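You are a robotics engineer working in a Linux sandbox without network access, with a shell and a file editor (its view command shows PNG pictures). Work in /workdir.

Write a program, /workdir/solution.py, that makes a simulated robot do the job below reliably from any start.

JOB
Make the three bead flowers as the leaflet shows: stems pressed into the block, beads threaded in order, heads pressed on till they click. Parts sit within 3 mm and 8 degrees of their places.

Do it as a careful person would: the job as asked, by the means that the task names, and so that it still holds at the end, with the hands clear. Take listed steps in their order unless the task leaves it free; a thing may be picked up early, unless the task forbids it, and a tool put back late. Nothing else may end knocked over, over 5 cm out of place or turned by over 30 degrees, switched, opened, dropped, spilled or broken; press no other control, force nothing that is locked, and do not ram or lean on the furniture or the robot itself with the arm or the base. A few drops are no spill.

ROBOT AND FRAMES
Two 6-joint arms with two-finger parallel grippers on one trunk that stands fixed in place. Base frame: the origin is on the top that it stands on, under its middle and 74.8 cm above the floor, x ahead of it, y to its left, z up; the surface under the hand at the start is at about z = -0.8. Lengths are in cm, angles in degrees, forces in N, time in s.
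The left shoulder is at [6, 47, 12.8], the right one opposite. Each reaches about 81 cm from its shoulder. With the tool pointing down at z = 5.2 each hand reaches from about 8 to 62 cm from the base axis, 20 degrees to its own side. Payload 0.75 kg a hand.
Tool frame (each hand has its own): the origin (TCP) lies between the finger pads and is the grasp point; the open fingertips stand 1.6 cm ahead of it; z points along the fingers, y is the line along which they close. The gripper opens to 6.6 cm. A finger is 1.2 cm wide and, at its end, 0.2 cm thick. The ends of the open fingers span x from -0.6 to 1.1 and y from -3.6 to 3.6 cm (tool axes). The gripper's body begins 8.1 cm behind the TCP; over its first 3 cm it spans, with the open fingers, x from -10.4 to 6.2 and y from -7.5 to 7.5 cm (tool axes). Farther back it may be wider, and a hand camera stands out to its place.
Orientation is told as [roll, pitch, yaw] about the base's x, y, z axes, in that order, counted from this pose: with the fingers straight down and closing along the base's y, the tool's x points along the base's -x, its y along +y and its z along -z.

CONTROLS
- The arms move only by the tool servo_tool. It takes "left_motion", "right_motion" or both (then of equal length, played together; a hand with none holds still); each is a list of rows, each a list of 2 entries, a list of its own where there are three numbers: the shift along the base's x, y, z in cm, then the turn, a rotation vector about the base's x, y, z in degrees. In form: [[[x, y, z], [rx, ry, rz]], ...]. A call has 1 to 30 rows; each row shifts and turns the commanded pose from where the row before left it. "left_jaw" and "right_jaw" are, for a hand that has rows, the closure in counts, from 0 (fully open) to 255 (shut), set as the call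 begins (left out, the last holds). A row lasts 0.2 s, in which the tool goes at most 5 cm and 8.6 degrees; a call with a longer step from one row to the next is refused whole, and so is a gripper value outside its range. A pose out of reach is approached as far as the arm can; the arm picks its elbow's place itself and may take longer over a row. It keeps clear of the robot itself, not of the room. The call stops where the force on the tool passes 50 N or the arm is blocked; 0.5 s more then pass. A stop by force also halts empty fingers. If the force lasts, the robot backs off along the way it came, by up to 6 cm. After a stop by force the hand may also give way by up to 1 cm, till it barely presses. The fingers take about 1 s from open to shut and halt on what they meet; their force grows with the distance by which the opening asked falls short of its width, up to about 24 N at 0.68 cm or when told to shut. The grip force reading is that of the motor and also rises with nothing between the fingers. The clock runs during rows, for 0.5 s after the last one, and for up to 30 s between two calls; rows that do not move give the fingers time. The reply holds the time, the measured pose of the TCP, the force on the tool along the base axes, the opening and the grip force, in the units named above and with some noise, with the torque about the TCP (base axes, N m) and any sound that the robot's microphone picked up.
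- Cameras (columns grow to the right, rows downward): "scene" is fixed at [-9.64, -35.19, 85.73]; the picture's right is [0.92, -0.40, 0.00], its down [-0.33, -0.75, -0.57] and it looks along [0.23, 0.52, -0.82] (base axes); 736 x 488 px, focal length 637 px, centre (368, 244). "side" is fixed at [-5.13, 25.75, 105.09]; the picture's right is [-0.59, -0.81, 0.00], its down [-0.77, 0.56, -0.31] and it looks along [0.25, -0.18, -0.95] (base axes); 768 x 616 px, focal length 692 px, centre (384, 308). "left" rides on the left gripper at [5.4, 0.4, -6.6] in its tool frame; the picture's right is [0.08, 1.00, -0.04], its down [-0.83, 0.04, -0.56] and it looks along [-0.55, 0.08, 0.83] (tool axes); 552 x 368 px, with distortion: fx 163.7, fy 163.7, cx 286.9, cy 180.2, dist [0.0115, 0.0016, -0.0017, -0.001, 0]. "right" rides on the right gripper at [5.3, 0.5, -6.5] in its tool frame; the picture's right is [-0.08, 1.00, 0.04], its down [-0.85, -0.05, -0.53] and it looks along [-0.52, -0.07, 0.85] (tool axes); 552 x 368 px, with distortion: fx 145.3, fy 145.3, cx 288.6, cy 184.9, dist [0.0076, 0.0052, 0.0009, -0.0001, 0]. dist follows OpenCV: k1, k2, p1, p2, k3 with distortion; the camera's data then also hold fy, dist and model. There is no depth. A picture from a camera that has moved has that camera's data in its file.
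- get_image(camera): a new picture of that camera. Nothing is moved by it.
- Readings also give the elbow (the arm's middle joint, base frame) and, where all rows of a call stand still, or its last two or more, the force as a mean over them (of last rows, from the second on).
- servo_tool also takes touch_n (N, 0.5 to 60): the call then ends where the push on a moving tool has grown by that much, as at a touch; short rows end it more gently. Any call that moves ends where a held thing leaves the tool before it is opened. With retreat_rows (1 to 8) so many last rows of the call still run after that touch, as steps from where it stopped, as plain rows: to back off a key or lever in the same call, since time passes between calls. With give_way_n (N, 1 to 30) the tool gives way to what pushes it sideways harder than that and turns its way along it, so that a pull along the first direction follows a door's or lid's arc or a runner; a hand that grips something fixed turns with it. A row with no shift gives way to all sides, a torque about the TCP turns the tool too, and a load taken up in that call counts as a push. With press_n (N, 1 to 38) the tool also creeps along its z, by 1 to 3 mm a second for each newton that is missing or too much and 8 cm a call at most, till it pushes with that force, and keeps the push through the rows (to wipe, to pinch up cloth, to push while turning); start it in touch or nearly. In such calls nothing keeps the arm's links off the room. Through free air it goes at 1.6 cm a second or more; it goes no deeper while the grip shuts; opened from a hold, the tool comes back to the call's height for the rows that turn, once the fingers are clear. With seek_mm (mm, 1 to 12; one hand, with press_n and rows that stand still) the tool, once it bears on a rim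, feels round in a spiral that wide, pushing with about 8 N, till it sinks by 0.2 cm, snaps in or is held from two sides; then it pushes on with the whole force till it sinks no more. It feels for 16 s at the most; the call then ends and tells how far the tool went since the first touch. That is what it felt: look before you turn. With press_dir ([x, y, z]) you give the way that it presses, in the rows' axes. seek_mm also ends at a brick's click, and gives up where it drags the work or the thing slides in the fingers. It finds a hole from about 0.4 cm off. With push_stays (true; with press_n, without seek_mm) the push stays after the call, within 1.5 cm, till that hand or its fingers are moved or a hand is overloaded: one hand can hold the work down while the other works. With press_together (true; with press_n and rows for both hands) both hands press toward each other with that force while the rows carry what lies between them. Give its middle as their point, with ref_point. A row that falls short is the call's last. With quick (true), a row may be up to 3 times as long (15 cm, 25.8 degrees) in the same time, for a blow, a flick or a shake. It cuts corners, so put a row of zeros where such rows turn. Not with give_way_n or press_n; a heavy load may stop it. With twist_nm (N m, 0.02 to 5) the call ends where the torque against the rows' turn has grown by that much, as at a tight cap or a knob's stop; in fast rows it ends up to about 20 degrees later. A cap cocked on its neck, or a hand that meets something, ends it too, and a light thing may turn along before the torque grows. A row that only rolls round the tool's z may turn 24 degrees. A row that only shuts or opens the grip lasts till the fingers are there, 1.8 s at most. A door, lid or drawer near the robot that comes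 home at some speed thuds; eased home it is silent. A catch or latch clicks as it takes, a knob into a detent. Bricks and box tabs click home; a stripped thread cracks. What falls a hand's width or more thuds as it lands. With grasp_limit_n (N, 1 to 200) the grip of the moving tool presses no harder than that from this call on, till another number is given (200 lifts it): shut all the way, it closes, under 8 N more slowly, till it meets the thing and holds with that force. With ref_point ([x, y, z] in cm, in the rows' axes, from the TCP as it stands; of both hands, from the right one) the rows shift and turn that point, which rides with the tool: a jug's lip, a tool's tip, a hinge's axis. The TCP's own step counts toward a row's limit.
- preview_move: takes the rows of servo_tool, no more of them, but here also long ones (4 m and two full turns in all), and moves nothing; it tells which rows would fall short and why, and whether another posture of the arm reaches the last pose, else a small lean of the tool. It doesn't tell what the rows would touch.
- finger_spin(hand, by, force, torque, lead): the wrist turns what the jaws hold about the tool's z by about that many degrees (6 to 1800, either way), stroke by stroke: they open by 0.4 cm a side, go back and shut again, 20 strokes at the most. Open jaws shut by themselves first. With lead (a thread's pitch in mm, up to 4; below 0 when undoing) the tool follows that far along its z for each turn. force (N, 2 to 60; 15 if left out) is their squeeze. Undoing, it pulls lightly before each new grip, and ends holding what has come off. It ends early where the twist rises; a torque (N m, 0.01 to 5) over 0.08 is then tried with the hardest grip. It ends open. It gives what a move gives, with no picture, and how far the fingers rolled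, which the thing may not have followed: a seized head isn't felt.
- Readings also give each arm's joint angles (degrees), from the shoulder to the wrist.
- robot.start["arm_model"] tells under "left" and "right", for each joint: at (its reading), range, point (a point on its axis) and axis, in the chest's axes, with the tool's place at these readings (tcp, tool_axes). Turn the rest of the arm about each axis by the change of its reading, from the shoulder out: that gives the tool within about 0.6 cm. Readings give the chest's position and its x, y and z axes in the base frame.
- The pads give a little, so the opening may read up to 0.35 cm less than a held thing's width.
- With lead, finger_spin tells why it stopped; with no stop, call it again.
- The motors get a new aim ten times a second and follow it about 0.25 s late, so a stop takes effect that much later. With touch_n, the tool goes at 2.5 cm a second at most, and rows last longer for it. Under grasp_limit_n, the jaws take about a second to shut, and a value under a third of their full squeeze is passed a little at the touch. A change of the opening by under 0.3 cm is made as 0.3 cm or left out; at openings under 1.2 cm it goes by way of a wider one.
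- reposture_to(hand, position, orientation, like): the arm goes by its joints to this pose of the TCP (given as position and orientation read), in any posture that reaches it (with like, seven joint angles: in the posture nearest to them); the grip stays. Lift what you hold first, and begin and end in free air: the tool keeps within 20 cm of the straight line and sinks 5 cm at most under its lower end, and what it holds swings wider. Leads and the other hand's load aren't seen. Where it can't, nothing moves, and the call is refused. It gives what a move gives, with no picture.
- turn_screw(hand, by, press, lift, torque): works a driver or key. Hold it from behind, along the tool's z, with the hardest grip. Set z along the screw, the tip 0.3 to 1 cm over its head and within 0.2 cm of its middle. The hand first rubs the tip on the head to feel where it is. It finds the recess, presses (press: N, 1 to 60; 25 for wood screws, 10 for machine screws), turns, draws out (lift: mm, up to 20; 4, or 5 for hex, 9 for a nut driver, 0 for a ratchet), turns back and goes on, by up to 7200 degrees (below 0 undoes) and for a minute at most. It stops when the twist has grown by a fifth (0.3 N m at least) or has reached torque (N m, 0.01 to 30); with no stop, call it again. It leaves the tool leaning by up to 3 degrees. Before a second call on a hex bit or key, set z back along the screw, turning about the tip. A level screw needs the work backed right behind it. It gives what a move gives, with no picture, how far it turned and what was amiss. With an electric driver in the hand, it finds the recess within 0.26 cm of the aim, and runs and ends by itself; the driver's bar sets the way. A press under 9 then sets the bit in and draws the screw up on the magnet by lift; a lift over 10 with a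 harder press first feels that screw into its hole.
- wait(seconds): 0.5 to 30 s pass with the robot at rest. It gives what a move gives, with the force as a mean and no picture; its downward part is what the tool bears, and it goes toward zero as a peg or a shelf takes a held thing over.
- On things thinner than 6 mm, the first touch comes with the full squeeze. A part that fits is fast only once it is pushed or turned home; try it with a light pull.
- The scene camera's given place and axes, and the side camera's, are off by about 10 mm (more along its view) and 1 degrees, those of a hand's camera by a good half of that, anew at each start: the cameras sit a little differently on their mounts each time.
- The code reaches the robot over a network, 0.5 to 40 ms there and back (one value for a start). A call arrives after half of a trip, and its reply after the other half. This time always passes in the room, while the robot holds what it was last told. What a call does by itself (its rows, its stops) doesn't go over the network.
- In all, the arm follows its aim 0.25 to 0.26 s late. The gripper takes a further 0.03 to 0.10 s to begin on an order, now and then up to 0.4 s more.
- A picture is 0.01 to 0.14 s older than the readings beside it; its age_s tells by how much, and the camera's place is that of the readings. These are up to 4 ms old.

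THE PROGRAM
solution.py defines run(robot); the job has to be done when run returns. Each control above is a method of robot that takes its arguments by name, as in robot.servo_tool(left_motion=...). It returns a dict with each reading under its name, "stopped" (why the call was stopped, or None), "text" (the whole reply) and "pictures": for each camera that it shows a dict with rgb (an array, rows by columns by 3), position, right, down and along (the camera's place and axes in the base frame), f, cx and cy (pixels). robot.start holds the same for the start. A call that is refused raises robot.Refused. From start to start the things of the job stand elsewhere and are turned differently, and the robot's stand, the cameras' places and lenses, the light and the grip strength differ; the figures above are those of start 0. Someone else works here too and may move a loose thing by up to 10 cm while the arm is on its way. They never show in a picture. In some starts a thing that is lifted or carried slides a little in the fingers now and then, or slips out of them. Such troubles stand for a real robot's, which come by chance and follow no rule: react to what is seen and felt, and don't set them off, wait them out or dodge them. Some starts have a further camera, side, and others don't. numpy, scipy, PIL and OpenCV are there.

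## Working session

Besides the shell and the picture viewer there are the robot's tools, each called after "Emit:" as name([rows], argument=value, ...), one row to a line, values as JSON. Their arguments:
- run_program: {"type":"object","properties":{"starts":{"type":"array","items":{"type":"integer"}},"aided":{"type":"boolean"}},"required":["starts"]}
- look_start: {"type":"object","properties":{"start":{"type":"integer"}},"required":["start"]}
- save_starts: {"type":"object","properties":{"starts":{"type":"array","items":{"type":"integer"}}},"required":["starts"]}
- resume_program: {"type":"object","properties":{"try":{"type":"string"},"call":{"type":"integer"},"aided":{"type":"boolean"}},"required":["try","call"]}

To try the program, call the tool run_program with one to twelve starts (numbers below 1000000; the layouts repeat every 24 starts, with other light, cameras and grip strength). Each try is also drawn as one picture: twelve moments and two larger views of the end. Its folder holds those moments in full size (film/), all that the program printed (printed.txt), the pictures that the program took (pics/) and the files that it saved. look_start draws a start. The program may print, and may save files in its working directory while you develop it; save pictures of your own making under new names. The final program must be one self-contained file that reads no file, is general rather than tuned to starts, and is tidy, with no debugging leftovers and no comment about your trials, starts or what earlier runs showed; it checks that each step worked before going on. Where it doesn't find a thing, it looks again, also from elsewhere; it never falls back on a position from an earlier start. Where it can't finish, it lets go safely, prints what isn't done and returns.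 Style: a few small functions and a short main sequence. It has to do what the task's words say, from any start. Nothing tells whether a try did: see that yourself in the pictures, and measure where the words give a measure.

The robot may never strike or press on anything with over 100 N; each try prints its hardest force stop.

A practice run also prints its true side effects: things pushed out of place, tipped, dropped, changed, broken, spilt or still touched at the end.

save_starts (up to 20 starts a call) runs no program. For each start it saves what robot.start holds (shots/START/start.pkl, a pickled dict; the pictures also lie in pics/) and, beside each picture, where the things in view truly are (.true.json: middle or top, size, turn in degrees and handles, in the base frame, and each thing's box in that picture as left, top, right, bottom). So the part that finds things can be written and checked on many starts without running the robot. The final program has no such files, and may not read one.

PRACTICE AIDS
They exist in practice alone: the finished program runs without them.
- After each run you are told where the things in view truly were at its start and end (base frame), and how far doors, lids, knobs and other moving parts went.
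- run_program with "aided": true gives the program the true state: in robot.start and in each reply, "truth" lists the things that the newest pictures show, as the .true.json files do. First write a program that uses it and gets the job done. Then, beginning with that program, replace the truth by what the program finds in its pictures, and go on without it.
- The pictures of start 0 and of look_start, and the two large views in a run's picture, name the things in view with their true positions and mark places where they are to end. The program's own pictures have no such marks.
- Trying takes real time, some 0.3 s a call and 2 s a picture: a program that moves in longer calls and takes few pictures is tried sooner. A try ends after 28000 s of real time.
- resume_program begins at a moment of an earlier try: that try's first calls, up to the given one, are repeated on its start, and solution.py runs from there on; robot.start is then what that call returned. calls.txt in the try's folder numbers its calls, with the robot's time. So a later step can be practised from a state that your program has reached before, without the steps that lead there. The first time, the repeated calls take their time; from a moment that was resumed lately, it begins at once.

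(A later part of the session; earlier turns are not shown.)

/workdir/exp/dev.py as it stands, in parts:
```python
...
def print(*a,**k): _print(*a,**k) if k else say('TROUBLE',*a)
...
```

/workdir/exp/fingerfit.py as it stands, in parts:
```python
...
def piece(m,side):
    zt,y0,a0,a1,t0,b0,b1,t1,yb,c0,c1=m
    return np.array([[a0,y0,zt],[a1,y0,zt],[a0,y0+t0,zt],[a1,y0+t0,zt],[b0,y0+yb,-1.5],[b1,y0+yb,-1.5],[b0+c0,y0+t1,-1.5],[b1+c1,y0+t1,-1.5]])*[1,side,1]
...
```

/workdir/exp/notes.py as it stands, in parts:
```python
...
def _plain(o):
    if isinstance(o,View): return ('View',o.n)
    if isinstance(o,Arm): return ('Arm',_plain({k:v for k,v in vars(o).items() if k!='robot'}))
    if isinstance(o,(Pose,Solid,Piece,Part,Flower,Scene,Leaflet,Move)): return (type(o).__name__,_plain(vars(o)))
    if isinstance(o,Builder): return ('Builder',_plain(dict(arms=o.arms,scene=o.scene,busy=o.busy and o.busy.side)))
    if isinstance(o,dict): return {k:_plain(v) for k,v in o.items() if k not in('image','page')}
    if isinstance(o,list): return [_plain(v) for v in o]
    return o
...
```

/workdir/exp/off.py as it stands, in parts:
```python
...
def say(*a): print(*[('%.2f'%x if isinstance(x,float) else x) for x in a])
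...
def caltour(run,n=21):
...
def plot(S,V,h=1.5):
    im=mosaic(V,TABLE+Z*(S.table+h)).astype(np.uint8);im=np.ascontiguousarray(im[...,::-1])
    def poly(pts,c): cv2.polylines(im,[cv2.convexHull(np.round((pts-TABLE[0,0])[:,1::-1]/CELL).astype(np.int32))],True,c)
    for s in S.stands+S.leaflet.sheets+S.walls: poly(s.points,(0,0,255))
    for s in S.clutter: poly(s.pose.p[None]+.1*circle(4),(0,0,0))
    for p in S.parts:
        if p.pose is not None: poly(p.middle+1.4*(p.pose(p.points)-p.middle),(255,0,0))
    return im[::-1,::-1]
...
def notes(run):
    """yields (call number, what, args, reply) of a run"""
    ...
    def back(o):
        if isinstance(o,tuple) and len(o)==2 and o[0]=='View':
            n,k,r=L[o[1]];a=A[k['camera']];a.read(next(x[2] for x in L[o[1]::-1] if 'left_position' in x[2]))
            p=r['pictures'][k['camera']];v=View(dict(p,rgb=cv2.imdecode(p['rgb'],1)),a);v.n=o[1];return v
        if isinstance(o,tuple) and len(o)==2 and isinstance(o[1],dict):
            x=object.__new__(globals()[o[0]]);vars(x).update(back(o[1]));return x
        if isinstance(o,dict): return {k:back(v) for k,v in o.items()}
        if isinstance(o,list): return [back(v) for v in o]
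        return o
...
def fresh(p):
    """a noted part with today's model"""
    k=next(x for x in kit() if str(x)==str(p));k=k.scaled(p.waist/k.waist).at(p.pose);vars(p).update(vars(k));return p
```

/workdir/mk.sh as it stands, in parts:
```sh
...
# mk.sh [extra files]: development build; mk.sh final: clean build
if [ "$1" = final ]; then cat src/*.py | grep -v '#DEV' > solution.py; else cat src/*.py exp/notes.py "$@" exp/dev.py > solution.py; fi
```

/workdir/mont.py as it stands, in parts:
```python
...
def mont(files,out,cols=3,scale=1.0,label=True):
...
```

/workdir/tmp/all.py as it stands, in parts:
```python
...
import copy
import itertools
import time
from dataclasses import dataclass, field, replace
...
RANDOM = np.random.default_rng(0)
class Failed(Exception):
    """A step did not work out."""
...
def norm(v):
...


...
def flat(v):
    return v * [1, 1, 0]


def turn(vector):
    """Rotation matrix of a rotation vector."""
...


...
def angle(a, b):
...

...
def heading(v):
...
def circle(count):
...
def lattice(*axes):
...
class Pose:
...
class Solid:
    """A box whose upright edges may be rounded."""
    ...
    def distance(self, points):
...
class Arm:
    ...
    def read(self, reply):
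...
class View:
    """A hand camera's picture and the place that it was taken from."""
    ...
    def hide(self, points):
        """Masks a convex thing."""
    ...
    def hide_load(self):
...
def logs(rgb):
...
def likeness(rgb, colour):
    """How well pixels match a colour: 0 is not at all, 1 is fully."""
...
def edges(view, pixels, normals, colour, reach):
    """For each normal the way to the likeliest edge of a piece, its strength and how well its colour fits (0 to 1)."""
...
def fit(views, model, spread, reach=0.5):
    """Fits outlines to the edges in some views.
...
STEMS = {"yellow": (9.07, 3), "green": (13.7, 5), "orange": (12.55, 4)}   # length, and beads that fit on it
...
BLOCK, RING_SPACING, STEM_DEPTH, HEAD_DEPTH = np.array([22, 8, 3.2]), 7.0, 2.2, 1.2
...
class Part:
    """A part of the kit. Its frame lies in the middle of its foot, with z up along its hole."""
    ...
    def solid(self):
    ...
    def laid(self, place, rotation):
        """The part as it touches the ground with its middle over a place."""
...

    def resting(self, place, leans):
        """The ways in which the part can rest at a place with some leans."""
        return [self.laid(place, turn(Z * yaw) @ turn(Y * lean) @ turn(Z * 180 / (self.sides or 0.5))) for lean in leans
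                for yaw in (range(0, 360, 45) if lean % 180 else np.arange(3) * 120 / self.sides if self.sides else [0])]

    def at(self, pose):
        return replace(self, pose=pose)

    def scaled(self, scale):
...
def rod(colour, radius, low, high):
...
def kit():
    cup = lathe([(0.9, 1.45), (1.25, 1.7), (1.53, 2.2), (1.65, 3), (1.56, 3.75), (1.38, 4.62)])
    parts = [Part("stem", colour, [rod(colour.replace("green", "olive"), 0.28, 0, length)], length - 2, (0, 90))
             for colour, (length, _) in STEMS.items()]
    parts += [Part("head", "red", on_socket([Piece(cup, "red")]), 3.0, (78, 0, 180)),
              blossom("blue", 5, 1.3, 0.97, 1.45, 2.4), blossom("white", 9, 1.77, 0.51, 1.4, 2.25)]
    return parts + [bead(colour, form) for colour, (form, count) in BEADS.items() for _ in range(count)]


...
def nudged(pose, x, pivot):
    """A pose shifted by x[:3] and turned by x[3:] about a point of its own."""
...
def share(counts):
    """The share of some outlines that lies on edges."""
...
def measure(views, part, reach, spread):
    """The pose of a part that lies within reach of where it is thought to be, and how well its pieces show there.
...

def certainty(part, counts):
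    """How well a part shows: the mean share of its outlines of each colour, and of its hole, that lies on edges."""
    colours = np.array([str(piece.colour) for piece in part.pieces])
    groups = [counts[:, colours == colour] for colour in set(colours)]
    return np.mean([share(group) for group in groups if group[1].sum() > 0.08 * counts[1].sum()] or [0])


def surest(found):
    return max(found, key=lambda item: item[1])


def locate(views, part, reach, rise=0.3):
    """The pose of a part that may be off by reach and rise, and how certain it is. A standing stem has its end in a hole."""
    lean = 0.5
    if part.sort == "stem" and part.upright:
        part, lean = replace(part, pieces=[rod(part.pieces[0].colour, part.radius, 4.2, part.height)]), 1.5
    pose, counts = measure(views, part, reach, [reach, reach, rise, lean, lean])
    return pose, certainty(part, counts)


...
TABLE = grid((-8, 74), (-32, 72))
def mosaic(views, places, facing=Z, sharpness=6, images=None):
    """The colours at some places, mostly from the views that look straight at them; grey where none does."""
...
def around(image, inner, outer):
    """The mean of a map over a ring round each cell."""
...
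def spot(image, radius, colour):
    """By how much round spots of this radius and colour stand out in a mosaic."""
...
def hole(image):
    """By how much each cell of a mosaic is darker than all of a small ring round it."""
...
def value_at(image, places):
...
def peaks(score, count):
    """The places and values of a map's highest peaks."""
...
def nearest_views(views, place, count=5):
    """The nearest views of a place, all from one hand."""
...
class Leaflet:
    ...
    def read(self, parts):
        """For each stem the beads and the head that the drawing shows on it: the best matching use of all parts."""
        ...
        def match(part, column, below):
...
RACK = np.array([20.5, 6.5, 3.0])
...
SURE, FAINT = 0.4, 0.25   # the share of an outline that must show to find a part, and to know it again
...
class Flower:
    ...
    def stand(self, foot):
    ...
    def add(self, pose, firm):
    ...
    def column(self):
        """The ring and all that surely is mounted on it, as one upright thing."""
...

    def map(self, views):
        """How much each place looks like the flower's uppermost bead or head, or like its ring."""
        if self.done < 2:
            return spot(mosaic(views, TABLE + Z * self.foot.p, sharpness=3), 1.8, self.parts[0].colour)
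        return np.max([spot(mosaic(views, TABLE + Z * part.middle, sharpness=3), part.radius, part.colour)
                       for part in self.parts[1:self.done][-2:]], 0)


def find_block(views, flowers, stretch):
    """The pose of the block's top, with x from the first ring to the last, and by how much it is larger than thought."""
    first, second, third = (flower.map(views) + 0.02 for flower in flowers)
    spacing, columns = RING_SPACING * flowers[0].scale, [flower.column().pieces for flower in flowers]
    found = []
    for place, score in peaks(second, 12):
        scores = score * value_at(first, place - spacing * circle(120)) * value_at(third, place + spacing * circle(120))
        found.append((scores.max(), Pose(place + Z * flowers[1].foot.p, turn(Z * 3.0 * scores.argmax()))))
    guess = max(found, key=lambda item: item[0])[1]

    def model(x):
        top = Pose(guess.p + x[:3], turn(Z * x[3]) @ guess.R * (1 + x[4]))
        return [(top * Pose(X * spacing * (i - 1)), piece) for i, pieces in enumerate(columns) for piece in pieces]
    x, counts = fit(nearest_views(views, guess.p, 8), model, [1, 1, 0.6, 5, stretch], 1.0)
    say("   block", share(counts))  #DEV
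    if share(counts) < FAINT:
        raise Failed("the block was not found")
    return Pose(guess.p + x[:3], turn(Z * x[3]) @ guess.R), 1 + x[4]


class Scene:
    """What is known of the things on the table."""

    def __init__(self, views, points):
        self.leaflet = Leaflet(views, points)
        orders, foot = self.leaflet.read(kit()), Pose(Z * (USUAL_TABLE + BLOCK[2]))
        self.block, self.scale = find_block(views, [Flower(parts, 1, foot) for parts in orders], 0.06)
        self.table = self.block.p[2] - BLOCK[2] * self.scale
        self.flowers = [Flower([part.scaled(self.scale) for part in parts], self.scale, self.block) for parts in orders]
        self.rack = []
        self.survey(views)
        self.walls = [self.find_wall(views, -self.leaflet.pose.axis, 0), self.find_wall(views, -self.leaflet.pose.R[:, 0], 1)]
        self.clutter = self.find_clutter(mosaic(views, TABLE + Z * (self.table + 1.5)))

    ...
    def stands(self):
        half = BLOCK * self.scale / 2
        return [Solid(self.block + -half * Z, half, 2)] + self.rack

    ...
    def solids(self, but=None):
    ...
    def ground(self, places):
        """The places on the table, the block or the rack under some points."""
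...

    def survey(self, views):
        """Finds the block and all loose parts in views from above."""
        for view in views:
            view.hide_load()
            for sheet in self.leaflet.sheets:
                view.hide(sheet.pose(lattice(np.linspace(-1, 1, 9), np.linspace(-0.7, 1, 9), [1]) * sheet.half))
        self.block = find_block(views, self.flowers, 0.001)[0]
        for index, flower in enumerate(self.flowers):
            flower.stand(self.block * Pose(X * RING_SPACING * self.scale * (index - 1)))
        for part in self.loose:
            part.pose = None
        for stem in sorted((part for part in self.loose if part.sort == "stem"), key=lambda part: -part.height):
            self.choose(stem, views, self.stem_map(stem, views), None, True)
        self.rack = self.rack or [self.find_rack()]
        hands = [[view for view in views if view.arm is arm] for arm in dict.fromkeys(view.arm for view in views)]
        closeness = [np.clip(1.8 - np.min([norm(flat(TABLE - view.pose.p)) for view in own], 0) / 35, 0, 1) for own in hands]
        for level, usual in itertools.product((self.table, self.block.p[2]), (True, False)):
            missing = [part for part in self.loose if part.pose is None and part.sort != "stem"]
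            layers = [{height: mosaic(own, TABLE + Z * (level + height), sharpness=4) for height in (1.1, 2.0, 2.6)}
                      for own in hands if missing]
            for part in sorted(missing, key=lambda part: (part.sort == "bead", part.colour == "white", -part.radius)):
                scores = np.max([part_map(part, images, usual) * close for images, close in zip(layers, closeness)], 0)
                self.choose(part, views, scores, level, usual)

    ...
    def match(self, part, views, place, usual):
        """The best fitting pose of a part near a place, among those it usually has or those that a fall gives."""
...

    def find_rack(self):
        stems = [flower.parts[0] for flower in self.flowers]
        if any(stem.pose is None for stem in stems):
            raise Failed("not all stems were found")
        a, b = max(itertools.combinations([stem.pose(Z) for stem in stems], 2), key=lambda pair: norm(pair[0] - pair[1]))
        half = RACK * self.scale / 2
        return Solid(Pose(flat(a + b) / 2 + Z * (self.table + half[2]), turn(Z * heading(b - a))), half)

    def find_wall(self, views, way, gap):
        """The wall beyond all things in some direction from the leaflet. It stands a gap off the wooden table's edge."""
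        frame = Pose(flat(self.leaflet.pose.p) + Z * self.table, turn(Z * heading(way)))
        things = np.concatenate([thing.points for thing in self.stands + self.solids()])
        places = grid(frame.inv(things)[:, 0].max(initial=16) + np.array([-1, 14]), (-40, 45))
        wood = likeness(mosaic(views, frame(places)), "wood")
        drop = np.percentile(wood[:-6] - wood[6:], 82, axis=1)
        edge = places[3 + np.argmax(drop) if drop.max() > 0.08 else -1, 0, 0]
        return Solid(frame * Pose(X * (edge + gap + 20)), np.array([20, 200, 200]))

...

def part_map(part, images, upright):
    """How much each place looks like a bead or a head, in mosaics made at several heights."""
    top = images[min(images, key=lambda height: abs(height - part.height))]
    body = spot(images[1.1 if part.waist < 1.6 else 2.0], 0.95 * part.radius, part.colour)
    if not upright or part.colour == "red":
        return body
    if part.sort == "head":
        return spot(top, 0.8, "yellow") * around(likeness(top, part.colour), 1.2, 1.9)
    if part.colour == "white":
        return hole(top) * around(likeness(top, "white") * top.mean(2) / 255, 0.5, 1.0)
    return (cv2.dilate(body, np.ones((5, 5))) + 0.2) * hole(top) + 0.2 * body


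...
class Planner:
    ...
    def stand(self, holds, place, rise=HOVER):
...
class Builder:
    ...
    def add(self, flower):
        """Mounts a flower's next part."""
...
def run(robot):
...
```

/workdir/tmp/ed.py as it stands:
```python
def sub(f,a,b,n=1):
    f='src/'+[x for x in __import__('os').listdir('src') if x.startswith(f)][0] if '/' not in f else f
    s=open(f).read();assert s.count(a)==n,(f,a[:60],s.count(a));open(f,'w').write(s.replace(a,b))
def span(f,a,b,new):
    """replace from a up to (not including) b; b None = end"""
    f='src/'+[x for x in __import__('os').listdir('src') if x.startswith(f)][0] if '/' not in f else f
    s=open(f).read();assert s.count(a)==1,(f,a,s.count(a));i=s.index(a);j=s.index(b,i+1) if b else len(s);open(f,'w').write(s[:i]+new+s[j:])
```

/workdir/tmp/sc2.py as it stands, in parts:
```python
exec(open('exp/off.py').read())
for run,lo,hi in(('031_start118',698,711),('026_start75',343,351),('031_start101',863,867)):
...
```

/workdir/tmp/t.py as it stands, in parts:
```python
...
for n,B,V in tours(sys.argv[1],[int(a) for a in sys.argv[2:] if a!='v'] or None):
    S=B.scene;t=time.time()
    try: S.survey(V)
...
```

```bash
cd /workdir && export OMP_NUM_THREADS=1 OPENBLAS_NUM_THREADS=1 && cat > tmp/e1.py <<'E'
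exec(open('tmp/ed.py').read())
# ---- parts
span('d_','def certainty(','def surest','''def certainty(part, counts):
    """How well a part shows: the mean share of its outlines of each colour, and of its holes, that lies on edges.

    Holes that are out of sight count as a faint match.
    """
    colours = np.array([piece.colour or "" for piece in part.pieces])
    groups = [counts[:, colours == colour] for colour in set(colours) if colour]
    shares = [share(group) for group in groups if group[1].sum() > 0.08 * counts[1].sum()] or [0]
    hits, points = counts[:, colours == ""].sum(1)
    return np.mean(shares + [(hits + 6) / (points + 20)] * ("" in colours))


''')
span('d_','def locate(',None,'''def locate(views, part, reach, rise=0.3):
    """The pose of a part that may be off by reach and rise, and how certain it is. A standing stem has its end in a hole."""
    lean = 0.5 if part.upright else 2
    if part.sort == "stem" and part.upright:
        part, lean = replace(part, pieces=[rod(part.pieces[0].colour, part.radius, 4.2, part.height)]), 1.5
    pose, counts = measure(views, part, reach, [reach, reach, rise, lean, lean])
    return pose, certainty(part, counts)
''')
span('d_','    def resting(','    def at(','''    def resting(self, place, leans):
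        """The ways in which the part can rest at a place with some leans."""
        yaws = np.arange(0, 360, 15 if self.sort == "stem" else 45)
        spins = np.arange(3) * 120 / self.sides if self.sides else [0]
        return [self.laid(place, turn(Z * yaw) @ turn(Y * lean) @ turn(Z * 180 / (self.sides or 0.5)))
                for lean in leans for yaw in (yaws if lean % 180 else spins)]

''')
sub('d_','length - 2, (0, 90))','length - 2, (90, 72))')
sub('d_','''    parts = [Part("stem", colour, [rod(colour.replace("green", "olive"), 0.28, 0, length)], length - 2, (90, 72))
''','''    parts = [Part("stem", colour, [rod(colour.replace("green", "olive"), 0.28, 0, length)], length - 2, (90, 72))
''')
# ---- scene
span('f_','    def map(self, views):','class Scene','''    def map(self, views):
        """How much each place looks like the flower's ring, beads and head."""
        levels = [(part.middle, part.radius, part.colour) for part in self.parts[1:self.done]]
        return np.mean([spot(mosaic(views, TABLE + Z * middle, sharpness=3), radius, colour)
                        for middle, radius, colour in levels + [(self.foot.p, 1.8, self.parts[0].colour)]], 0)


def find_block(views, flowers, stretch):
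    """The pose of the block's top, with x from the first ring to the last, and by how much it is larger than thought."""
    first, second, third = (flower.map(views) + 0.02 for flower in flowers)
    spacing, columns = RING_SPACING * flowers[0].scale, [flower.column().pieces for flower in flowers]
    guesses = []
    for place, score in peaks(second, 30):
        scores = score * value_at(first, place - spacing * circle(120)) * value_at(third, place + spacing * circle(120))
        guesses.append((scores.max(), Pose(place + Z * flowers[1].foot.p, turn(Z * 3.0 * scores.argmax()))))

    def model(x):
        top = Pose(guess.p + x[:3], turn(Z * x[3]) @ guess.R * (1 + x[4]))
        return [(top * Pose(X * spacing * (i - 1)), piece) for i, pieces in enumerate(columns) for piece in pieces]
    for _, guess in sorted(guesses, key=lambda item: -item[0])[:5]:
        x, counts = fit(nearest_views(views, guess.p, 8), model, [1, 1, 0.6, 5, stretch], 1.0)
        say("   block", share(counts))  #DEV
        if share(counts) > FAINT:
            return Pose(guess.p + x[:3], turn(Z * x[3]) @ guess.R), 1 + x[4]
    raise Failed("the block was not found")


''')
span('f_','    def survey(self','    def find_rack','''    def survey(self, views, held=None):
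        """Finds the block and all loose parts in views from above, first where they were and then anywhere."""
        for view in views:
            view.hide_load()
            for sheet in self.leaflet.sheets:
                view.hide(sheet.pose(lattice(np.linspace(-1, 1, 9), np.linspace(-0.7, 1, 9), [1]) * sheet.half))
        self.block = find_block(views, self.flowers, 0.001)[0]
        for index, flower in enumerate(self.flowers):
            flower.stand(self.block * Pose(X * RING_SPACING * self.scale * (index - 1)))
        for part in self.loose:
            pose, shown = match(views, [part]) if part.pose else (None, 0)
            part.pose = pose if shown > SURE else None
        missing = [part for part in self.loose if part.pose is None and part is not held]
        self.find_stems(views, [part for part in missing if part.sort == "stem"])
        self.rack = self.find_rack() or self.rack
        if not self.rack:
            raise Failed("the stems were not found")
        self.find_others(views, [part for part in missing if part.sort != "stem"])

    def find_stems(self, views, stems):
        """Stems stand in the rack, unless they fell."""
        stems = sorted(stems, key=lambda stem: -stem.height)
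        for stem in stems:
            places = self.free_peaks(standing_map(stem, views, self.table))
            self.choose(stem, views, [([stem.at(Pose(flat(p) + Z * (self.table + 0.6)))], score) for p, score in places])
        for stem in (stem for stem in stems if stem.pose is None):
            places = self.free_peaks(lying_map(stem, views, self.ground(TABLE)))
            self.choose(stem, views, [(stem.resting(p, stem.leans), score) for p, score in places])

    def find_others(self, views, parts):
        """Beads and heads are on the table or the block, in their usual way unless they fell."""
        parts = sorted(parts, key=lambda part: (part.sort == "bead", part.colour == "white", -part.radius))
        hands = [[view for view in views if view.arm is arm] for arm in dict.fromkeys(view.arm for view in views)]
        closeness = [np.clip(1.8 - np.min([norm(flat(TABLE - view.pose.p)) for view in own], 0) / 35, 0, 1) for own in hands]
        layers = {level: [{height: mosaic(own, TABLE + Z * (level + height), sharpness=4) for height in (1.1, 2.0, 2.6)}
                          for own in hands] for level in (self.table, self.block.p[2]) if parts}
        for level, usual, part in itertools.product(layers, (True, False), parts):
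            if part.pose is None:
                scores = np.max([part_map(part, images, usual) * near for images, near in zip(layers[level], closeness)], 0)
                self.choose(part, views, [(part.resting(p, part.leans[:1] if usual else part.leans), score * (1 + 0.75 * usual))
                                          for p, score in self.free_peaks(scores) if abs(p[2] - level) < 1])

    def is_free(self, point):
        return all(solid.distance(point) > 0.3 for solid in self.solids() + self.leaflet.sheets)

    def free_peaks(self, scores):
        places = [(self.ground(place), score) for place, score in peaks(scores, 50)]
        return [(place, score) for place, score in places if self.is_free(place + 1.5 * Z)]

    def choose(self, part, views, candidates):
        """Tries a part's outline at the highest peaks of a map, and puts the part where both agree best."""
        best, part.pose, chosen = 0.07, None, None
        for guesses, score in candidates[:12]:
            pose, shown = match(views, guesses) if 0.7 * score > best else (None, 0)
            if shown > 0.3: say("  ", part, pose(Z * part.waist), angle(pose.axis, Z), shown, float(score))  #DEV
            if shown > SURE and shown**3 * score > best and self.is_free(pose(Z * part.waist)):
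                chosen, best = pose, shown**3 * score
        part.pose = chosen

''')
sub('f_','best, part.pose, chosen = 0.07, None, None','best, chosen = 0.07, None')
span('f_','    def find_rack(self','    def find_wall','''    def find_rack(self):
        """The rack, while all three stems stand in it."""
        feet = [part.pose(Z) for part in self.loose if part.sort == "stem" and part.pose and part.upright]
        if len(feet) < len(STEMS):
            return None
        a, b = max(itertools.combinations(feet, 2), key=lambda pair: norm(pair[0] - pair[1]))
        half = RACK * self.scale / 2
        return Solid(Pose(flat(a + b) / 2 + Z * (self.table + half[2]), turn(Z * heading(b - a))), half)

''')
sub('f_','self.rack = []','self.rack = None')
sub('f_','half, 2)] + self.rack','half, 2)] + ([self.rack] if self.rack else [])')
sub('f_','def part_map(','''def match(views, guesses):
    """The best fitting pose of a part, from some guesses at one place, and how certain it is."""
    part = guesses[0]
    views = nearest_views(views, part.pose(Z * min(part.height, 7)))
    pose, shown = surest(locate(views, guess, 0.9) for guess in guesses)
    for change in RANDOM.normal(0, [0.3, 0.3, 0.6, 0, 0, 15], (8, 6)):
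        if 0.2 < shown < 0.7:
            pose, shown = surest([(pose, shown), locate(views, part.at(nudged(pose, change, part.waist * Z)), 0.7)])
    return pose, shown


def thin_lines(stem, views):
    """Pictures that keep only thin lines of a stem's colour."""
    lines = [cv2.morphologyEx(likeness(view.colours, stem.pieces[0].colour), cv2.MORPH_TOPHAT, np.ones((13, 13)))
             for view in views]
    return [cv2.merge([cv2.dilate(line, np.ones((3, 3)))] * 2) for line in lines]


def standing_map(stem, views, table):
    """How much each place looks like a stem that stands in the rack."""
    lines = thin_lines(stem, views)
    layers = [mosaic(views, TABLE + Z * (table + height), sharpness=1, images=lines)[..., 0]
              for height in np.linspace(RACK[2] + 0.6, stem.height, 4)]
    return np.mean(np.sqrt(layers), 0) ** 2


def lying_map(stem, views, ground):
    """How much each place looks like the middle of a stem that lies on the ground."""
    layer = np.sqrt(mosaic(views, ground + Z * stem.radius, images=thin_lines(stem, views))[..., 0])
    spots = circle(72)[:36, None] * np.linspace(-0.48, 0.48, 11)[:, None] * stem.height
    return np.max([np.mean([value_at(layer, TABLE + offset) for offset in line], 0) for line in spots], 0) ** 2


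def part_map(''')
E
python tmp/e1.py; python - <<'E'
s=open('exp/off.py').read()
s=s.replace("vars(x).update(back(o[1]));return x\n        if isinstance(o,dict)","vars(x).update(back(o[1]));return modern(x)\n        if isinstance(o,dict)")
s+='''def modern(x):
    if isinstance(x,Part) and x.sort!='flower': fresh(x)
    if isinstance(x,Scene) and isinstance(x.rack,list): x.rack=x.rack[0]
    return x
'''
s=s.replace("k=next(x for x in kit() if","k=next(x for x in KIT if")+"KIT=kit()\n"
open('exp/off.py','w').write(s)
E
cat > tmp/d.py <<'E'
"""d.py [starts] [v]: surveys after the drops of run 032"""
exec(open('exp/off.py').read())
from multiprocessing import Pool
if sys.argv[-1]!='v': say=lambda *a:None
KIND={'green bead':'round','pink bead':'round','white bead':'round','orange bead':'disc','purple bead':'cube','yellow bead':'barrel','teal bead':'barrel','yellow stem':'short','green stem':'long','orange stem':'medium|mid','blue head':'forget','white head':'daisy','red head':'tulip'}
def one(run):
    out=[];ims=[];B=None;drops=[(int(a),b) for a,b in re.findall(r'\[(\d+) \d+s\] DROP (\w+ \w+)',open(run+'/out.txt').read())]
    for n,w,get,L in notes(run):
        if w=='scene' and B is None: B=get()[0];A={a.side:a for a in B.arms};S=B.scene
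        elif w=='mark': lo=n
        elif w=='scene':
            V=[]
            for nm,k,r in L[lo:n]:
                if nm=='get_image': p=r['pictures'][k['camera']];V.append(View(dict(p,rgb=cv2.imdecode(p['rgb'],1)),A[k['camera']]))
                else: [a.read(r) for a in A.values()]
            T={(t['name'],tuple(np.round(t['centre']))):t for _,_,r in L[lo+3:n+1] for t in r.get('truth') or []};T=list(T.values());t0=time.time()
            S.survey(V);r=[];used=set();blk=[t for t in T if 'block' in t['name']];sh=S.block.p-1.6*Z-blk[0]['centre'] if blk else 0*Z
            for t in T:
                if 'block' in t['name']: continue
                c=[(norm(p.pose(Z*p.height/2)-sh-t['centre']),i,p) for i,p in enumerate(S.parts) if p.pose and re.search(KIND[str(p)],t['name'])]
                d,i,p=min(c,default=(9,0,0))
                if d>2: r.append('LOST %s %s %d'%(t['name'],t['centre'],t['tilt']));continue
                a=angle(p.pose.axis,Z);used.add(i)
                if min(abs(a-t['tilt']),abs(180-a-t['tilt']) if p.sort!='head' else 99)>12: r.append('TILT %s %d/%d'%(p,a,t['tilt']))
            out.append('%s:%d %.0fs T%d missing %s %s other %s'%(run[-2:],n,time.time()-t0,len(T),[str(p) for p in S.parts if not p.pose],r,[(str(p),*p.middle[:2].round().astype(int).tolist(),round(angle(p.pose.axis,Z))) for i,p in enumerate(S.parts) if p.pose and i not in used and not p.upright]))
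            ims.append(cv2.resize(plot(S,V,.8)[40:],None,fx=1.5,fy=1.5))
    return out,ims
I=[]
with Pool(2) as P:
    for o,ims in P.map(one,['runs/032_start'+a for a in [a for a in sys.argv[1:] if a!='v'] or '73 76 81 86 88 91'.split()],1): [print(l) for l in o];I+=ims[-1:]
mont(I,'tmp/a.png',3)
E
time python tmp/d.py
```

```text
73:229 78s T16 missing ['yellow stem', 'blue head'] ['TILT green bead 0/133', 'TILT purple bead 0/90', 'LOST round bead [7.4, 7.0, 0.6] 76', 'LOST short stem [38.2, 36.7, 2.7] 93', 'LOST forget-me-not head [22.1, 20.8, 0.9] 180', 'LOST long stem [42.1, 31.5, 2.5] 94'] other [('green stem', 42, 32, 72), ('red head', 58, 45, 79)]
73:486 74s T0 missing ['blue head'] [] other [('yellow stem', 39, 37, 76), ('green stem', 43, 33, 73), ('purple bead', 43, 7, 88), ('yellow bead', 12, -15, 83), ('red head', 59, 54, 78), ('teal bead', 25, 28, 83)]
76:243 111s T16 missing ['white head'] ['LOST round bead [42.6, 27.1, 0.8] 76', 'TILT green bead 0/133', 'TILT pink bead 0/133'] other [('red head', 44, 22, 78), ('orange stem', 38, 29, 90)]
76:526 158s T16 missing ['white head'] ['LOST round bead [42.6, 27.1, 0.8] 76', 'TILT green bead 0/133', 'LOST barrel bead [20.7, 1.4, 0.6] 83', 'TILT pink bead 0/133', 'LOST long stem [38.1, 38.7, 0.0] 90'] other [('green stem', 39, 39, 90), ('red head', 49, 25, 80), ('orange stem', 33, 29, 89)]
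81:240 61s T16 missing ['orange stem'] ['LOST round bead [39.1, 17.6, 0.4] 104', 'TILT pink bead 0/104', 'TILT green bead 0/47', 'LOST long stem [33.1, 44.4, -0.4] 90'] other [('green stem', 34, 46, 91), ('white bead', 16, 37, 76), ('red head', 34, 29, 78)]
81:494 37s T16 missing [] ['TILT green bead 0/47', 'LOST round bead [39.1, 17.6, 0.4] 104', 'TILT pink bead 0/104', 'TILT purple bead 0/90', 'TILT green bead 0/104'] other [('white bead', 16, 37, 76), ('red head', 30, 36, 79), ('orange stem', 22, 49, 90)]
86:236 59s T0 missing [] [] other [('green stem', 29, 35, 90), ('red head', 35, 30, 79), ('orange stem', 37, 29, 90)]
86:409 122s T0 missing [] [] other [('yellow stem', 36, 36, 89), ('blue head', 44, 7, 180), ('green stem', 32, 36, 86), ('red head', 35, 30, 79), ('orange stem', 37, 28, 90), ('white head', 38, -31, 42)]
88:229 52s T0 missing ['blue head'] [] other [('red head', 24, 39, 79), ('orange stem', 17, 50, 91), ('pink bead', 15, 29, 77)]
88:399 67s T16 missing ['blue head', 'red head'] ['TILT green bead 0/133', 'LOST barrel bead [18.6, 1.0, 0.1] 83', 'TILT teal bead 0/97', 'LOST round bead [11.4, 17.7, 0.3] 104', 'LOST forget-me-not head [30.6, 45.7, 1.5] 90', 'LOST long stem [31.4, 42.1, 1.8] 71'] other [('green stem', 31, 39, 71), ('orange stem', 17, 50, 90)]
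91:242 19s T16 missing [] ['TILT green bead 0/133', 'TILT purple bead 0/90'] other [('red head', 43, 8, 79)]
91:488 31s T0 missing [] [] other [('yellow stem', 44, 27, 93), ('red head', 43, 9, 80), ('orange stem', 38, 20, 91), ('teal bead', 33, 16, 82), ('pink bead', 57, 26, 76)]
real	7m21.918s
user	14m11.820s
sys	0m1.946s
```

View /workdir/tmp/a.png

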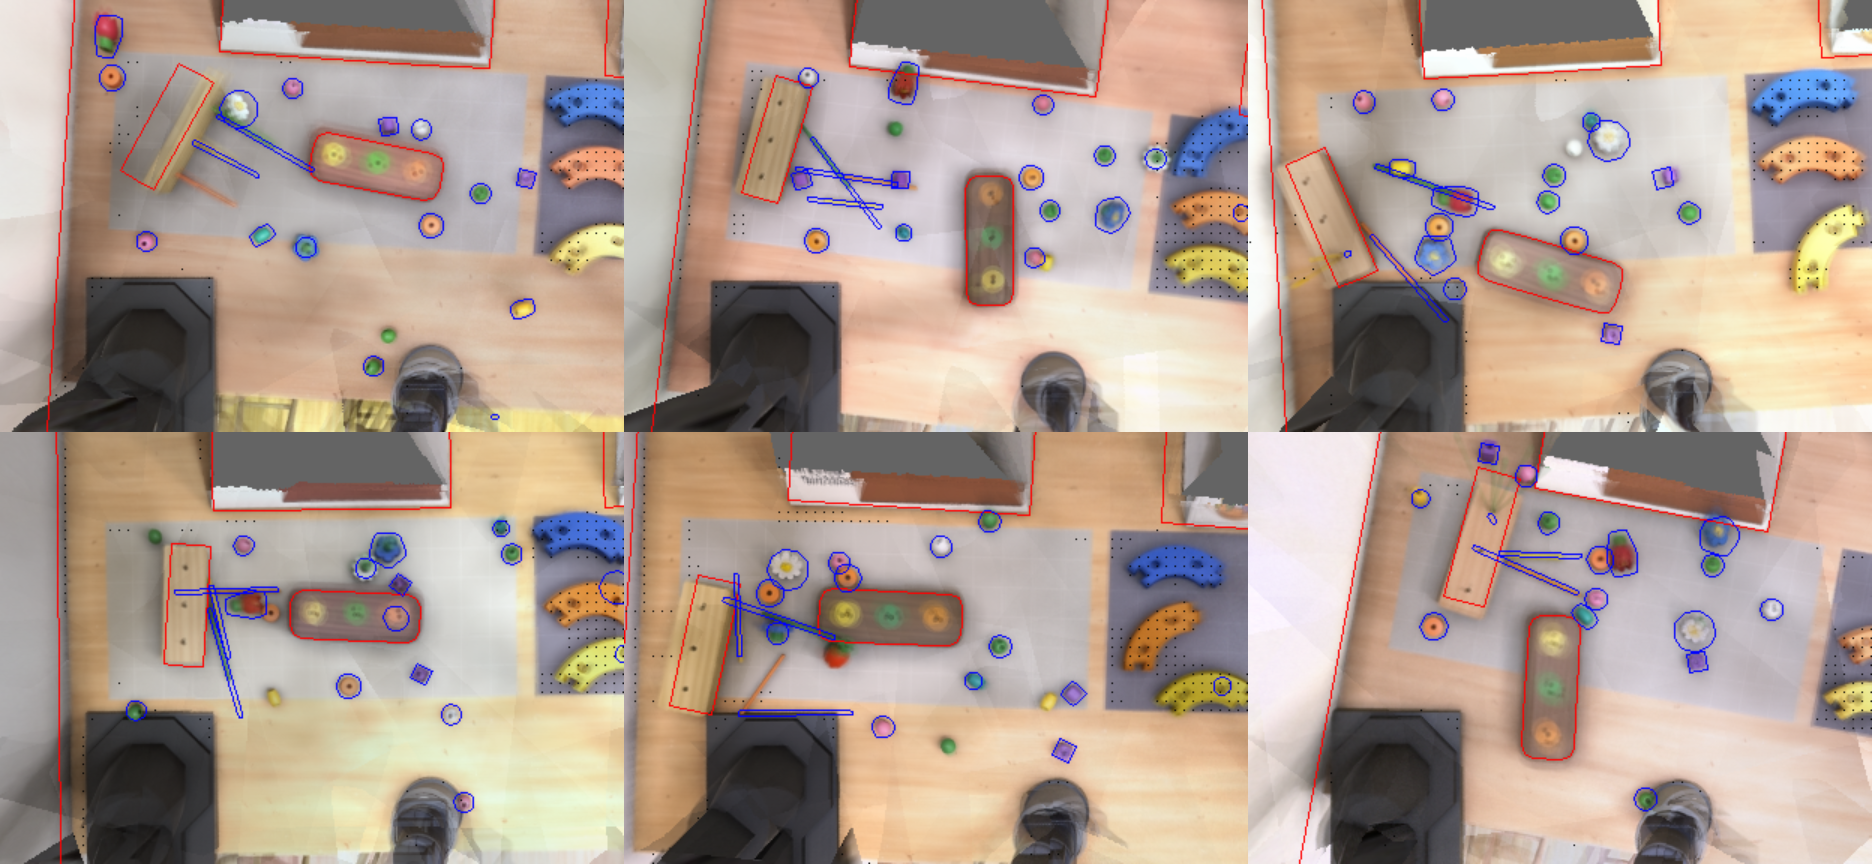

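```bash
cd /workdir && export OMP_NUM_THREADS=1 OPENBLAS_NUM_THREADS=1 && cat > tmp/e1.py <<'E'
exec(open('tmp/ed.py').read())
sub('a_','import itertools\n','import functools\nimport itertools\n')
sub('f_','''        self.rack = None
        self.survey(views)
''','''        self.rack = self.first_views = None
        self.survey(views)
        self.first_views = views
''')
span('f_','        missing = [part for part in self.loose if part.pose is None and','    def is_free','''        for part in sorted(self.loose, key=lambda part: (-part.height if part.sort != "bead" else part.colour == "white")):
            if part.pose is None and part is not held:
                part.pose = self.choose(views, self.stem_guesses(part, views) if part.sort == "stem" else self.guesses(part, views))
        self.rack = self.find_rack() or self.rack
        if not self.rack:
            raise Failed("the stems were not found")

    def stem_guesses(self, stem, views):
        """A stem stands in the rack, unless it fell."""
        for place, score in self.likely(standing_map, views, stem, self.table):
            yield [stem.at(Pose(flat(place) + Z * (self.table + 0.6)))], score
        for place, score in self.likely(lying_map, views, stem, self.ground(TABLE)) if self.rack else []:
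            yield stem.resting(place, stem.leans), score

    def guesses(self, part, views):
        """A bead or a head is on the table in its usual way, unless it fell."""
        for level, usual in itertools.product((self.table, self.block.p[2]), (True, False)):
            for place, score in self.likely(part_map, views, part, level, usual):
                if abs(place[2] - level) < 1:
                    yield part.resting(place, part.leans[:1] if usual else part.leans), score * (1.75 if usual else 1)

    def likely(self, chart, views, *what):
        """The highest free peaks of a map. What was there at the first look counts for less."""
        before = cv2.dilate(chart(self.first_views, *what), np.ones((5, 5))) if self.first_views else 0
        now = chart(views, *what)
        places = [(self.ground(place), score) for place, score in peaks(now - 0.7 * np.minimum(now, before), 50)]
        return [(place, score) for place, score in places if self.is_free(place + 1.5 * Z)][:12]

''')
span('f_','    def free_peaks','    def find_rack','''    def choose(self, views, candidates):
        """Tries a part's outline at the peaks of its maps, and gives the pose at which both agree best."""
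        best, chosen = 0.07, None
        for guesses, score in candidates:
            pose, shown = match(views, guesses) if 0.7 * score > best else (None, 0)
            if shown > 0.3: say("  ", guesses[0], pose.p, angle(pose.axis, Z), shown, float(score))  #DEV
            if shown > SURE and shown**3 * score > best and self.is_free(guesses[0].at(pose).middle):
                best, chosen = shown**3 * score, pose
        return chosen

''')
sub('f_','def standing_map(stem, views, table)','def standing_map(views, stem, table)')
sub('f_','def lying_map(stem, views, ground)','def lying_map(views, stem, ground)')
span('f_','def part_map(',None,'''@functools.lru_cache(32)
def top_view(views, height):
    return mosaic(views, TABLE + Z * height, sharpness=4)


def part_map(views, part, level, usual):
    """How much each place at a level looks like a bead or a head to a hand that came near it."""
    maps = []
    for arm in {view.arm for view in views}:
        own = tuple(view for view in views if view.arm is arm)
        side, top = (top_view(own, level + min((1.1, 2.0, 2.6), key=lambda layer: abs(layer - height)))
                     for height in (min(part.waist, 2), part.height))
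        nearness = np.clip(1.8 - np.min([norm(flat(TABLE - view.pose.p)) for view in own], 0) / 35, 0, 1)
        maps.append(nearness * (upright_look(part, side, top) if usual and not part.leans[0] else any_look(part, side)))
    return np.max(maps, 0)


def any_look(part, side):
    if part.colour != "white":
        return spot(side, 0.95 * part.radius, part.colour)
    light = logs(side).mean(2)
    bright = around(light, 0, 0.8 * part.radius) - around(light, part.radius, part.radius + 0.6)
    marks = [spot(side, 0.9, piece.colour) for piece in part.pieces if piece.colour and piece.faces is not None]
    return np.max([np.tanh(5 * abs(bright)) * around(likeness(side, "white"), 0, 0.8 * part.radius), *marks], 0)


def upright_look(part, side, top):
    if part.sort == "head":
        return spot(top, 0.8, "yellow") * around(likeness(top, part.colour), 1.2, 1.9)
    if part.colour == "white":
        return hole(top) * around(likeness(top, "white") * top.mean(2) / 255, 0.5, 1.0)
    body = any_look(part, side)
    return (cv2.dilate(body, np.ones((5, 5))) + 0.2) * hole(top) + 0.2 * body
''')
sub('exp/notes.py',"k not in('image','page')","k not in('image','page','first_views')")
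sub('exp/off.py',"x.rack=x.rack[0]\n","x.rack=x.rack[0]\n    if isinstance(x,Scene): x.first_views=None\n")
sub('tmp/d.py',"S=B.scene\n","S=B.scene;S.first_views=firsts(run,S)\n")
sub('tmp/t.py',"S=B.scene;","S=B.scene;S.first_views=firsts(sys.argv[1],S);")
open('exp/off.py','a').write('''def firsts(run,S):
    if '/' not in run: run=sorted(glob.glob(f'runs/{run}*'))[0]
    V=caltour(run)[1]
    for view in V:
        for sheet in S.leaflet.sheets: view.hide(sheet.pose(lattice(np.linspace(-1, 1, 9), np.linspace(-0.7, 1, 9), [1]) * sheet.half))
    return V
''')
E
python tmp/e1.py; time timeout 570 python tmp/s.py 022 029 030 031
```

```text
t72 | t74 | t75 | t73 | t76 | t77 | t78 | t79 | t80 [('green stem', [-0.7, 0.4, -0.7])] [] [] | t81 | t82 | t83 | t84 | t86 | t85 | t88 | 
real	9m30.007s
user	0m0.277s
sys	0m0.048s
```

```bash
cd /workdir && pkill -f tmp/s.py; export OMP_NUM_THREADS=1 OPENBLAS_NUM_THREADS=1 && cat > tmp/e1.py <<'E'
exec(open('tmp/ed.py').read())
sub('f_','''                part.pose = self.choose(views, self.stem_guesses(part, views) if part.sort == "stem" else self.guesses(part, views))
''','''                part.pose = self.choose(views, (self.stem_guesses if part.sort == "stem" else self.guesses)(part, views))
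''')
span('f_','    def stem_guesses','    def likely','''    def stem_guesses(self, stem, views):
        """A stem stands in the rack, unless it fell."""
        yield [([stem.at(Pose(flat(place) + Z * (self.table + 0.6)))], score)
               for place, score in self.likely(standing_map, views, stem, self.table)]
        if self.rack:
            yield [(stem.resting(place, stem.leans), score)
                   for place, score in self.likely(lying_map, views, stem, self.ground(TABLE))]

    def guesses(self, part, views):
        """A bead or a head is on the table in its usual way, unless it fell."""
        for level, usual in itertools.product((self.table, self.block.p[2]), (True, False)):
            leans, odds = (part.leans[:1], 1.75) if usual else (part.leans, 1)
            yield [(part.resting(place, leans), odds * score)
                   for place, score in self.likely(part_map, views, part, level, usual) if abs(place[2] - level) < 1]

''')
span('f_','    def choose','    def find_rack','''    def choose(self, views, rounds):
        """Tries a part's outline at the peaks of its maps till one fits well, and gives the pose where both agree best."""
        best, chosen, clear = 0.07, None, False
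        for candidates in rounds:
            for guesses, score in candidates:
                pose, shown = match(views, guesses) if 0.7 * score > best else (None, 0)
                if shown > 0.3: say("  ", guesses[0], pose.p, angle(pose.axis, Z), shown, float(score))  #DEV
                if shown > SURE and shown**3 * score > best and self.is_free(guesses[0].at(pose).middle):
                    best, chosen, clear = shown**3 * score, pose, shown > 0.6
            if clear and best > 0.15:
                break
        return chosen

''')
E
python tmp/e1.py; (time python tmp/s.py 022 029 030 031; time python tmp/d.py) > tmp/o1.txt 2>&1 &
sleep 575; cat tmp/o1.txt
```

```text
t73 | t72 | t74 | t75 | t76 | t78 | t77 | t80 [('green stem', [-0.7, 0.4, -0.7])] [] [] | t79 | t81 | t82 | t83 | t84 | t85 | t86 | t88 | t87 | 108 | 109 | t89 | 111 | t90 | t91 | t93 | t92 | t94 | t95 | 100 | 101 | 102 | 103 | 104 [('green stem', [-0.9, 0.3, -0.5])] [] [] | 106 | 107 | 118 [('teal bead', [98.1, 99.1, 99.1])] ['teal bead'] [] | 119 | t96 | t98 | t97 | multiprocessing.pool.RemoteTraceback: 
"""
Traceback (most recent call last):
  File "/workdir/tmp/s.py", line 10, in one
    print(run[-3:],*([bad,c[5],ly] if bad or c[5] or ly else []),end=' | ',flush=True);pickle.dump(S,open('tmp/scene_%s.pkl'%run[5:],'wb'))
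                                                                                       ~~~~~~~~~~~^^^^^^^^^^^^^^^^^^^^^^^^^^^^^^^^^^^^^^^^^
AttributeError: Can't get local object 'tourviews.<locals>.Rb'
"""

The above exception was the direct cause of the following exception:

Traceback (most recent call last):
  File "/workdir/tmp/s.py", line 11, in <module>
    with Pool(2) as P: P.map(one,sorted(sum([glob.glob('runs/'+a+'*') for a in sys.argv[1:] if a!='v'],[])),1)
                       ~~~~~^^^^^^^^^^^^^^^^^^^^^^^^^^^^^^^^^^^^^^^^^^^^^^^^^^^^^^^^^^^^^^^^^^^^^^^^^^^^^^^^^^
AttributeError: Can't get local object 'tourviews.<locals>.Rb'

real	5m3.286s
user	9m50.645s
sys	0m4.558s
```

```bash
cd /workdir && export OMP_NUM_THREADS=1 OPENBLAS_NUM_THREADS=1 && sed -i "s/;pickle.dump(S,/;S.first_views=None;pickle.dump(S,/" tmp/s.py && cat > tmp/x.py <<'E'
exec(open('exp/off.py').read())
say=lambda *a:'teal' in str(a[1]) and print(*a)
A,V,T,P=caltour('runs/031_start118');S=Scene(V,P);p=next(p for p in S.parts if p.colour=='teal');c=np.array(T[9]['centre'])+[.9,0,0];print(c)
print([(a[:2].tolist(),round(float(b),2)) for a,b in peaks(part_map(V,p,S.table,True),6)])
W=nearest_views(V,c+Z);g=p.resting(flat(c)+Z*S.table,[0])[0];pose,s=match(V,[g]);print(pose.p,s,[v.pose.p.round() for v in W]);print(measure(W,g.at(pose),.5,[.3]*5)[1])
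mont([shown(v,p.at(pose),None,4,200) for v in W],'tmp/b.png',5)
E
python tmp/x.py; sleep 200; tail -n +21 tmp/o1.txt
```

```text
   teal bead [17.81  0.86 -0.78] 0.0075830037893166655 0.3548387096774194 0.34943564608693123
   teal bead [32.13 -0.47 -0.82] 0.01819177688886467 0.4222222222222222 0.34119441732764244
   teal bead [ 5.49 29.94  1.37] 83.04514072607822 0.43449197860962563 0.5448029637336731
   teal bead [52.29 -9.53  1.06] 82.74300429371559 0.31685172764313535 0.15546177327632904
[ 5.5 30.8  1.3]
[([49.25, -11.0], 0.26), ([50.25, -8.5], 0.23), ([44.0, -15.5], 0.2), ([28.5, 32.75], 0.2), ([18.5, 8.25], 0.2), ([17.75, 1.25], 0.2)]
[ 5.53 30.81  0.41] 0.3846942938352917 [array([ 30., -29.,  31.])]
[[11.  4.  0.]
 [16. 14.  0.]]
    return self._map_async(func, iterable, mapstar, chunksize).get()
           ~~~~~~~~~~~~~~~~~~~~~~~~~~~~~~~~~~~~~~~~~~~~~~~~~~~~~~~^^
    raise self._value
AttributeError: Can't get local object 'tourviews.<locals>.Rb'

real	5m3.286s
user	9m50.645s
sys	0m4.558s
73:229 88s T16 missing ['yellow stem', 'orange stem'] ['LOST short stem [38.2, 36.7, 2.7] 93', 'TILT blue head 86/180', 'LOST long stem [42.1, 31.5, 2.5] 94'] other [('green stem', 43, 33, 73), ('red head', 58, 45, 79)]
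73:486 60s T0 missing ['yellow stem'] [] other [('blue head', 23, 20, 82), ('green stem', 43, 33, 75), ('purple bead', 43, 7, 89), ('green bead', 3, 10, 47), ('yellow bead', 12, -15, 83), ('red head', 58, 53, 77), ('orange stem', 34, 40, 83), ('teal bead', 25, 28, 83), ('green bead', 8, 7, 76), ('white head', -3, 50, 91)]
76:243 90s T16 missing [] [] other [('red head', 44, 22, 78), ('orange stem', 38, 28, 90), ('white head', 37, -17, 179)]
76:526 46s T16 missing [] ['LOST long stem [38.1, 38.7, 0.0] 90'] other [('green stem', 39, 39, 90), ('red head', 49, 25, 80), ('orange stem', 33, 29, 90), ('white head', 37, -17, 179)]
81:240 57s T16 missing ['orange stem'] [] other [('red head', 34, 29, 78)]
81:494 21s T16 missing [] [] other [('red head', 30, 36, 79), ('orange stem', 23, 50, 89)]
86:236 36s T0 missing ['orange bead'] [] other [('green stem', 29, 36, 89), ('yellow bead', 20, 26, 84), ('red head', 35, 30, 79), ('orange stem', 37, 29, 89)]
86:409 131s T0 missing [] [] other [('yellow stem', 36, 36, 89), ('blue head', 43, 6, 92), ('green stem', 31, 36, 90), ('yellow bead', 20, 26, 85), ('red head', 35, 30, 79), ('orange stem', 37, 27, 89), ('pink bead', 45, 31, 47), ('green bead', 46, 46, 76), ('white head', 41, 11, 179)]
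88:229 29s T0 missing [] [] other [('blue head', 31, 46, 90), ('yellow bead', 19, 1, 83), ('red head', 24, 39, 79), ('orange stem', 25, 47, 91), ('teal bead', 22, 13, 84), ('pink bead', 15, 29, 77), ('green bead', 12, 18, 75)]
88:399 34s T16 missing ['red head'] ['TILT green bead 0/133'] other [('orange stem', 25, 47, 90)]
91:242 36s T16 missing [] ['TILT green bead 0/133'] other [('red head', 43, 8, 79)]
91:488 85s T0 missing [] [] other [('yellow stem', 41, 27, 90), ('blue head', 47, -6, 46), ('red head', 43, 9, 80), ('orange stem', 43, 22, 90), ('teal bead', 33, 16, 82), ('pink bead', 57, 26, 76), ('white head', -3, 51, 91)]

real	6m46.512s
user	11m34.387s
sys	0m2.865s
```

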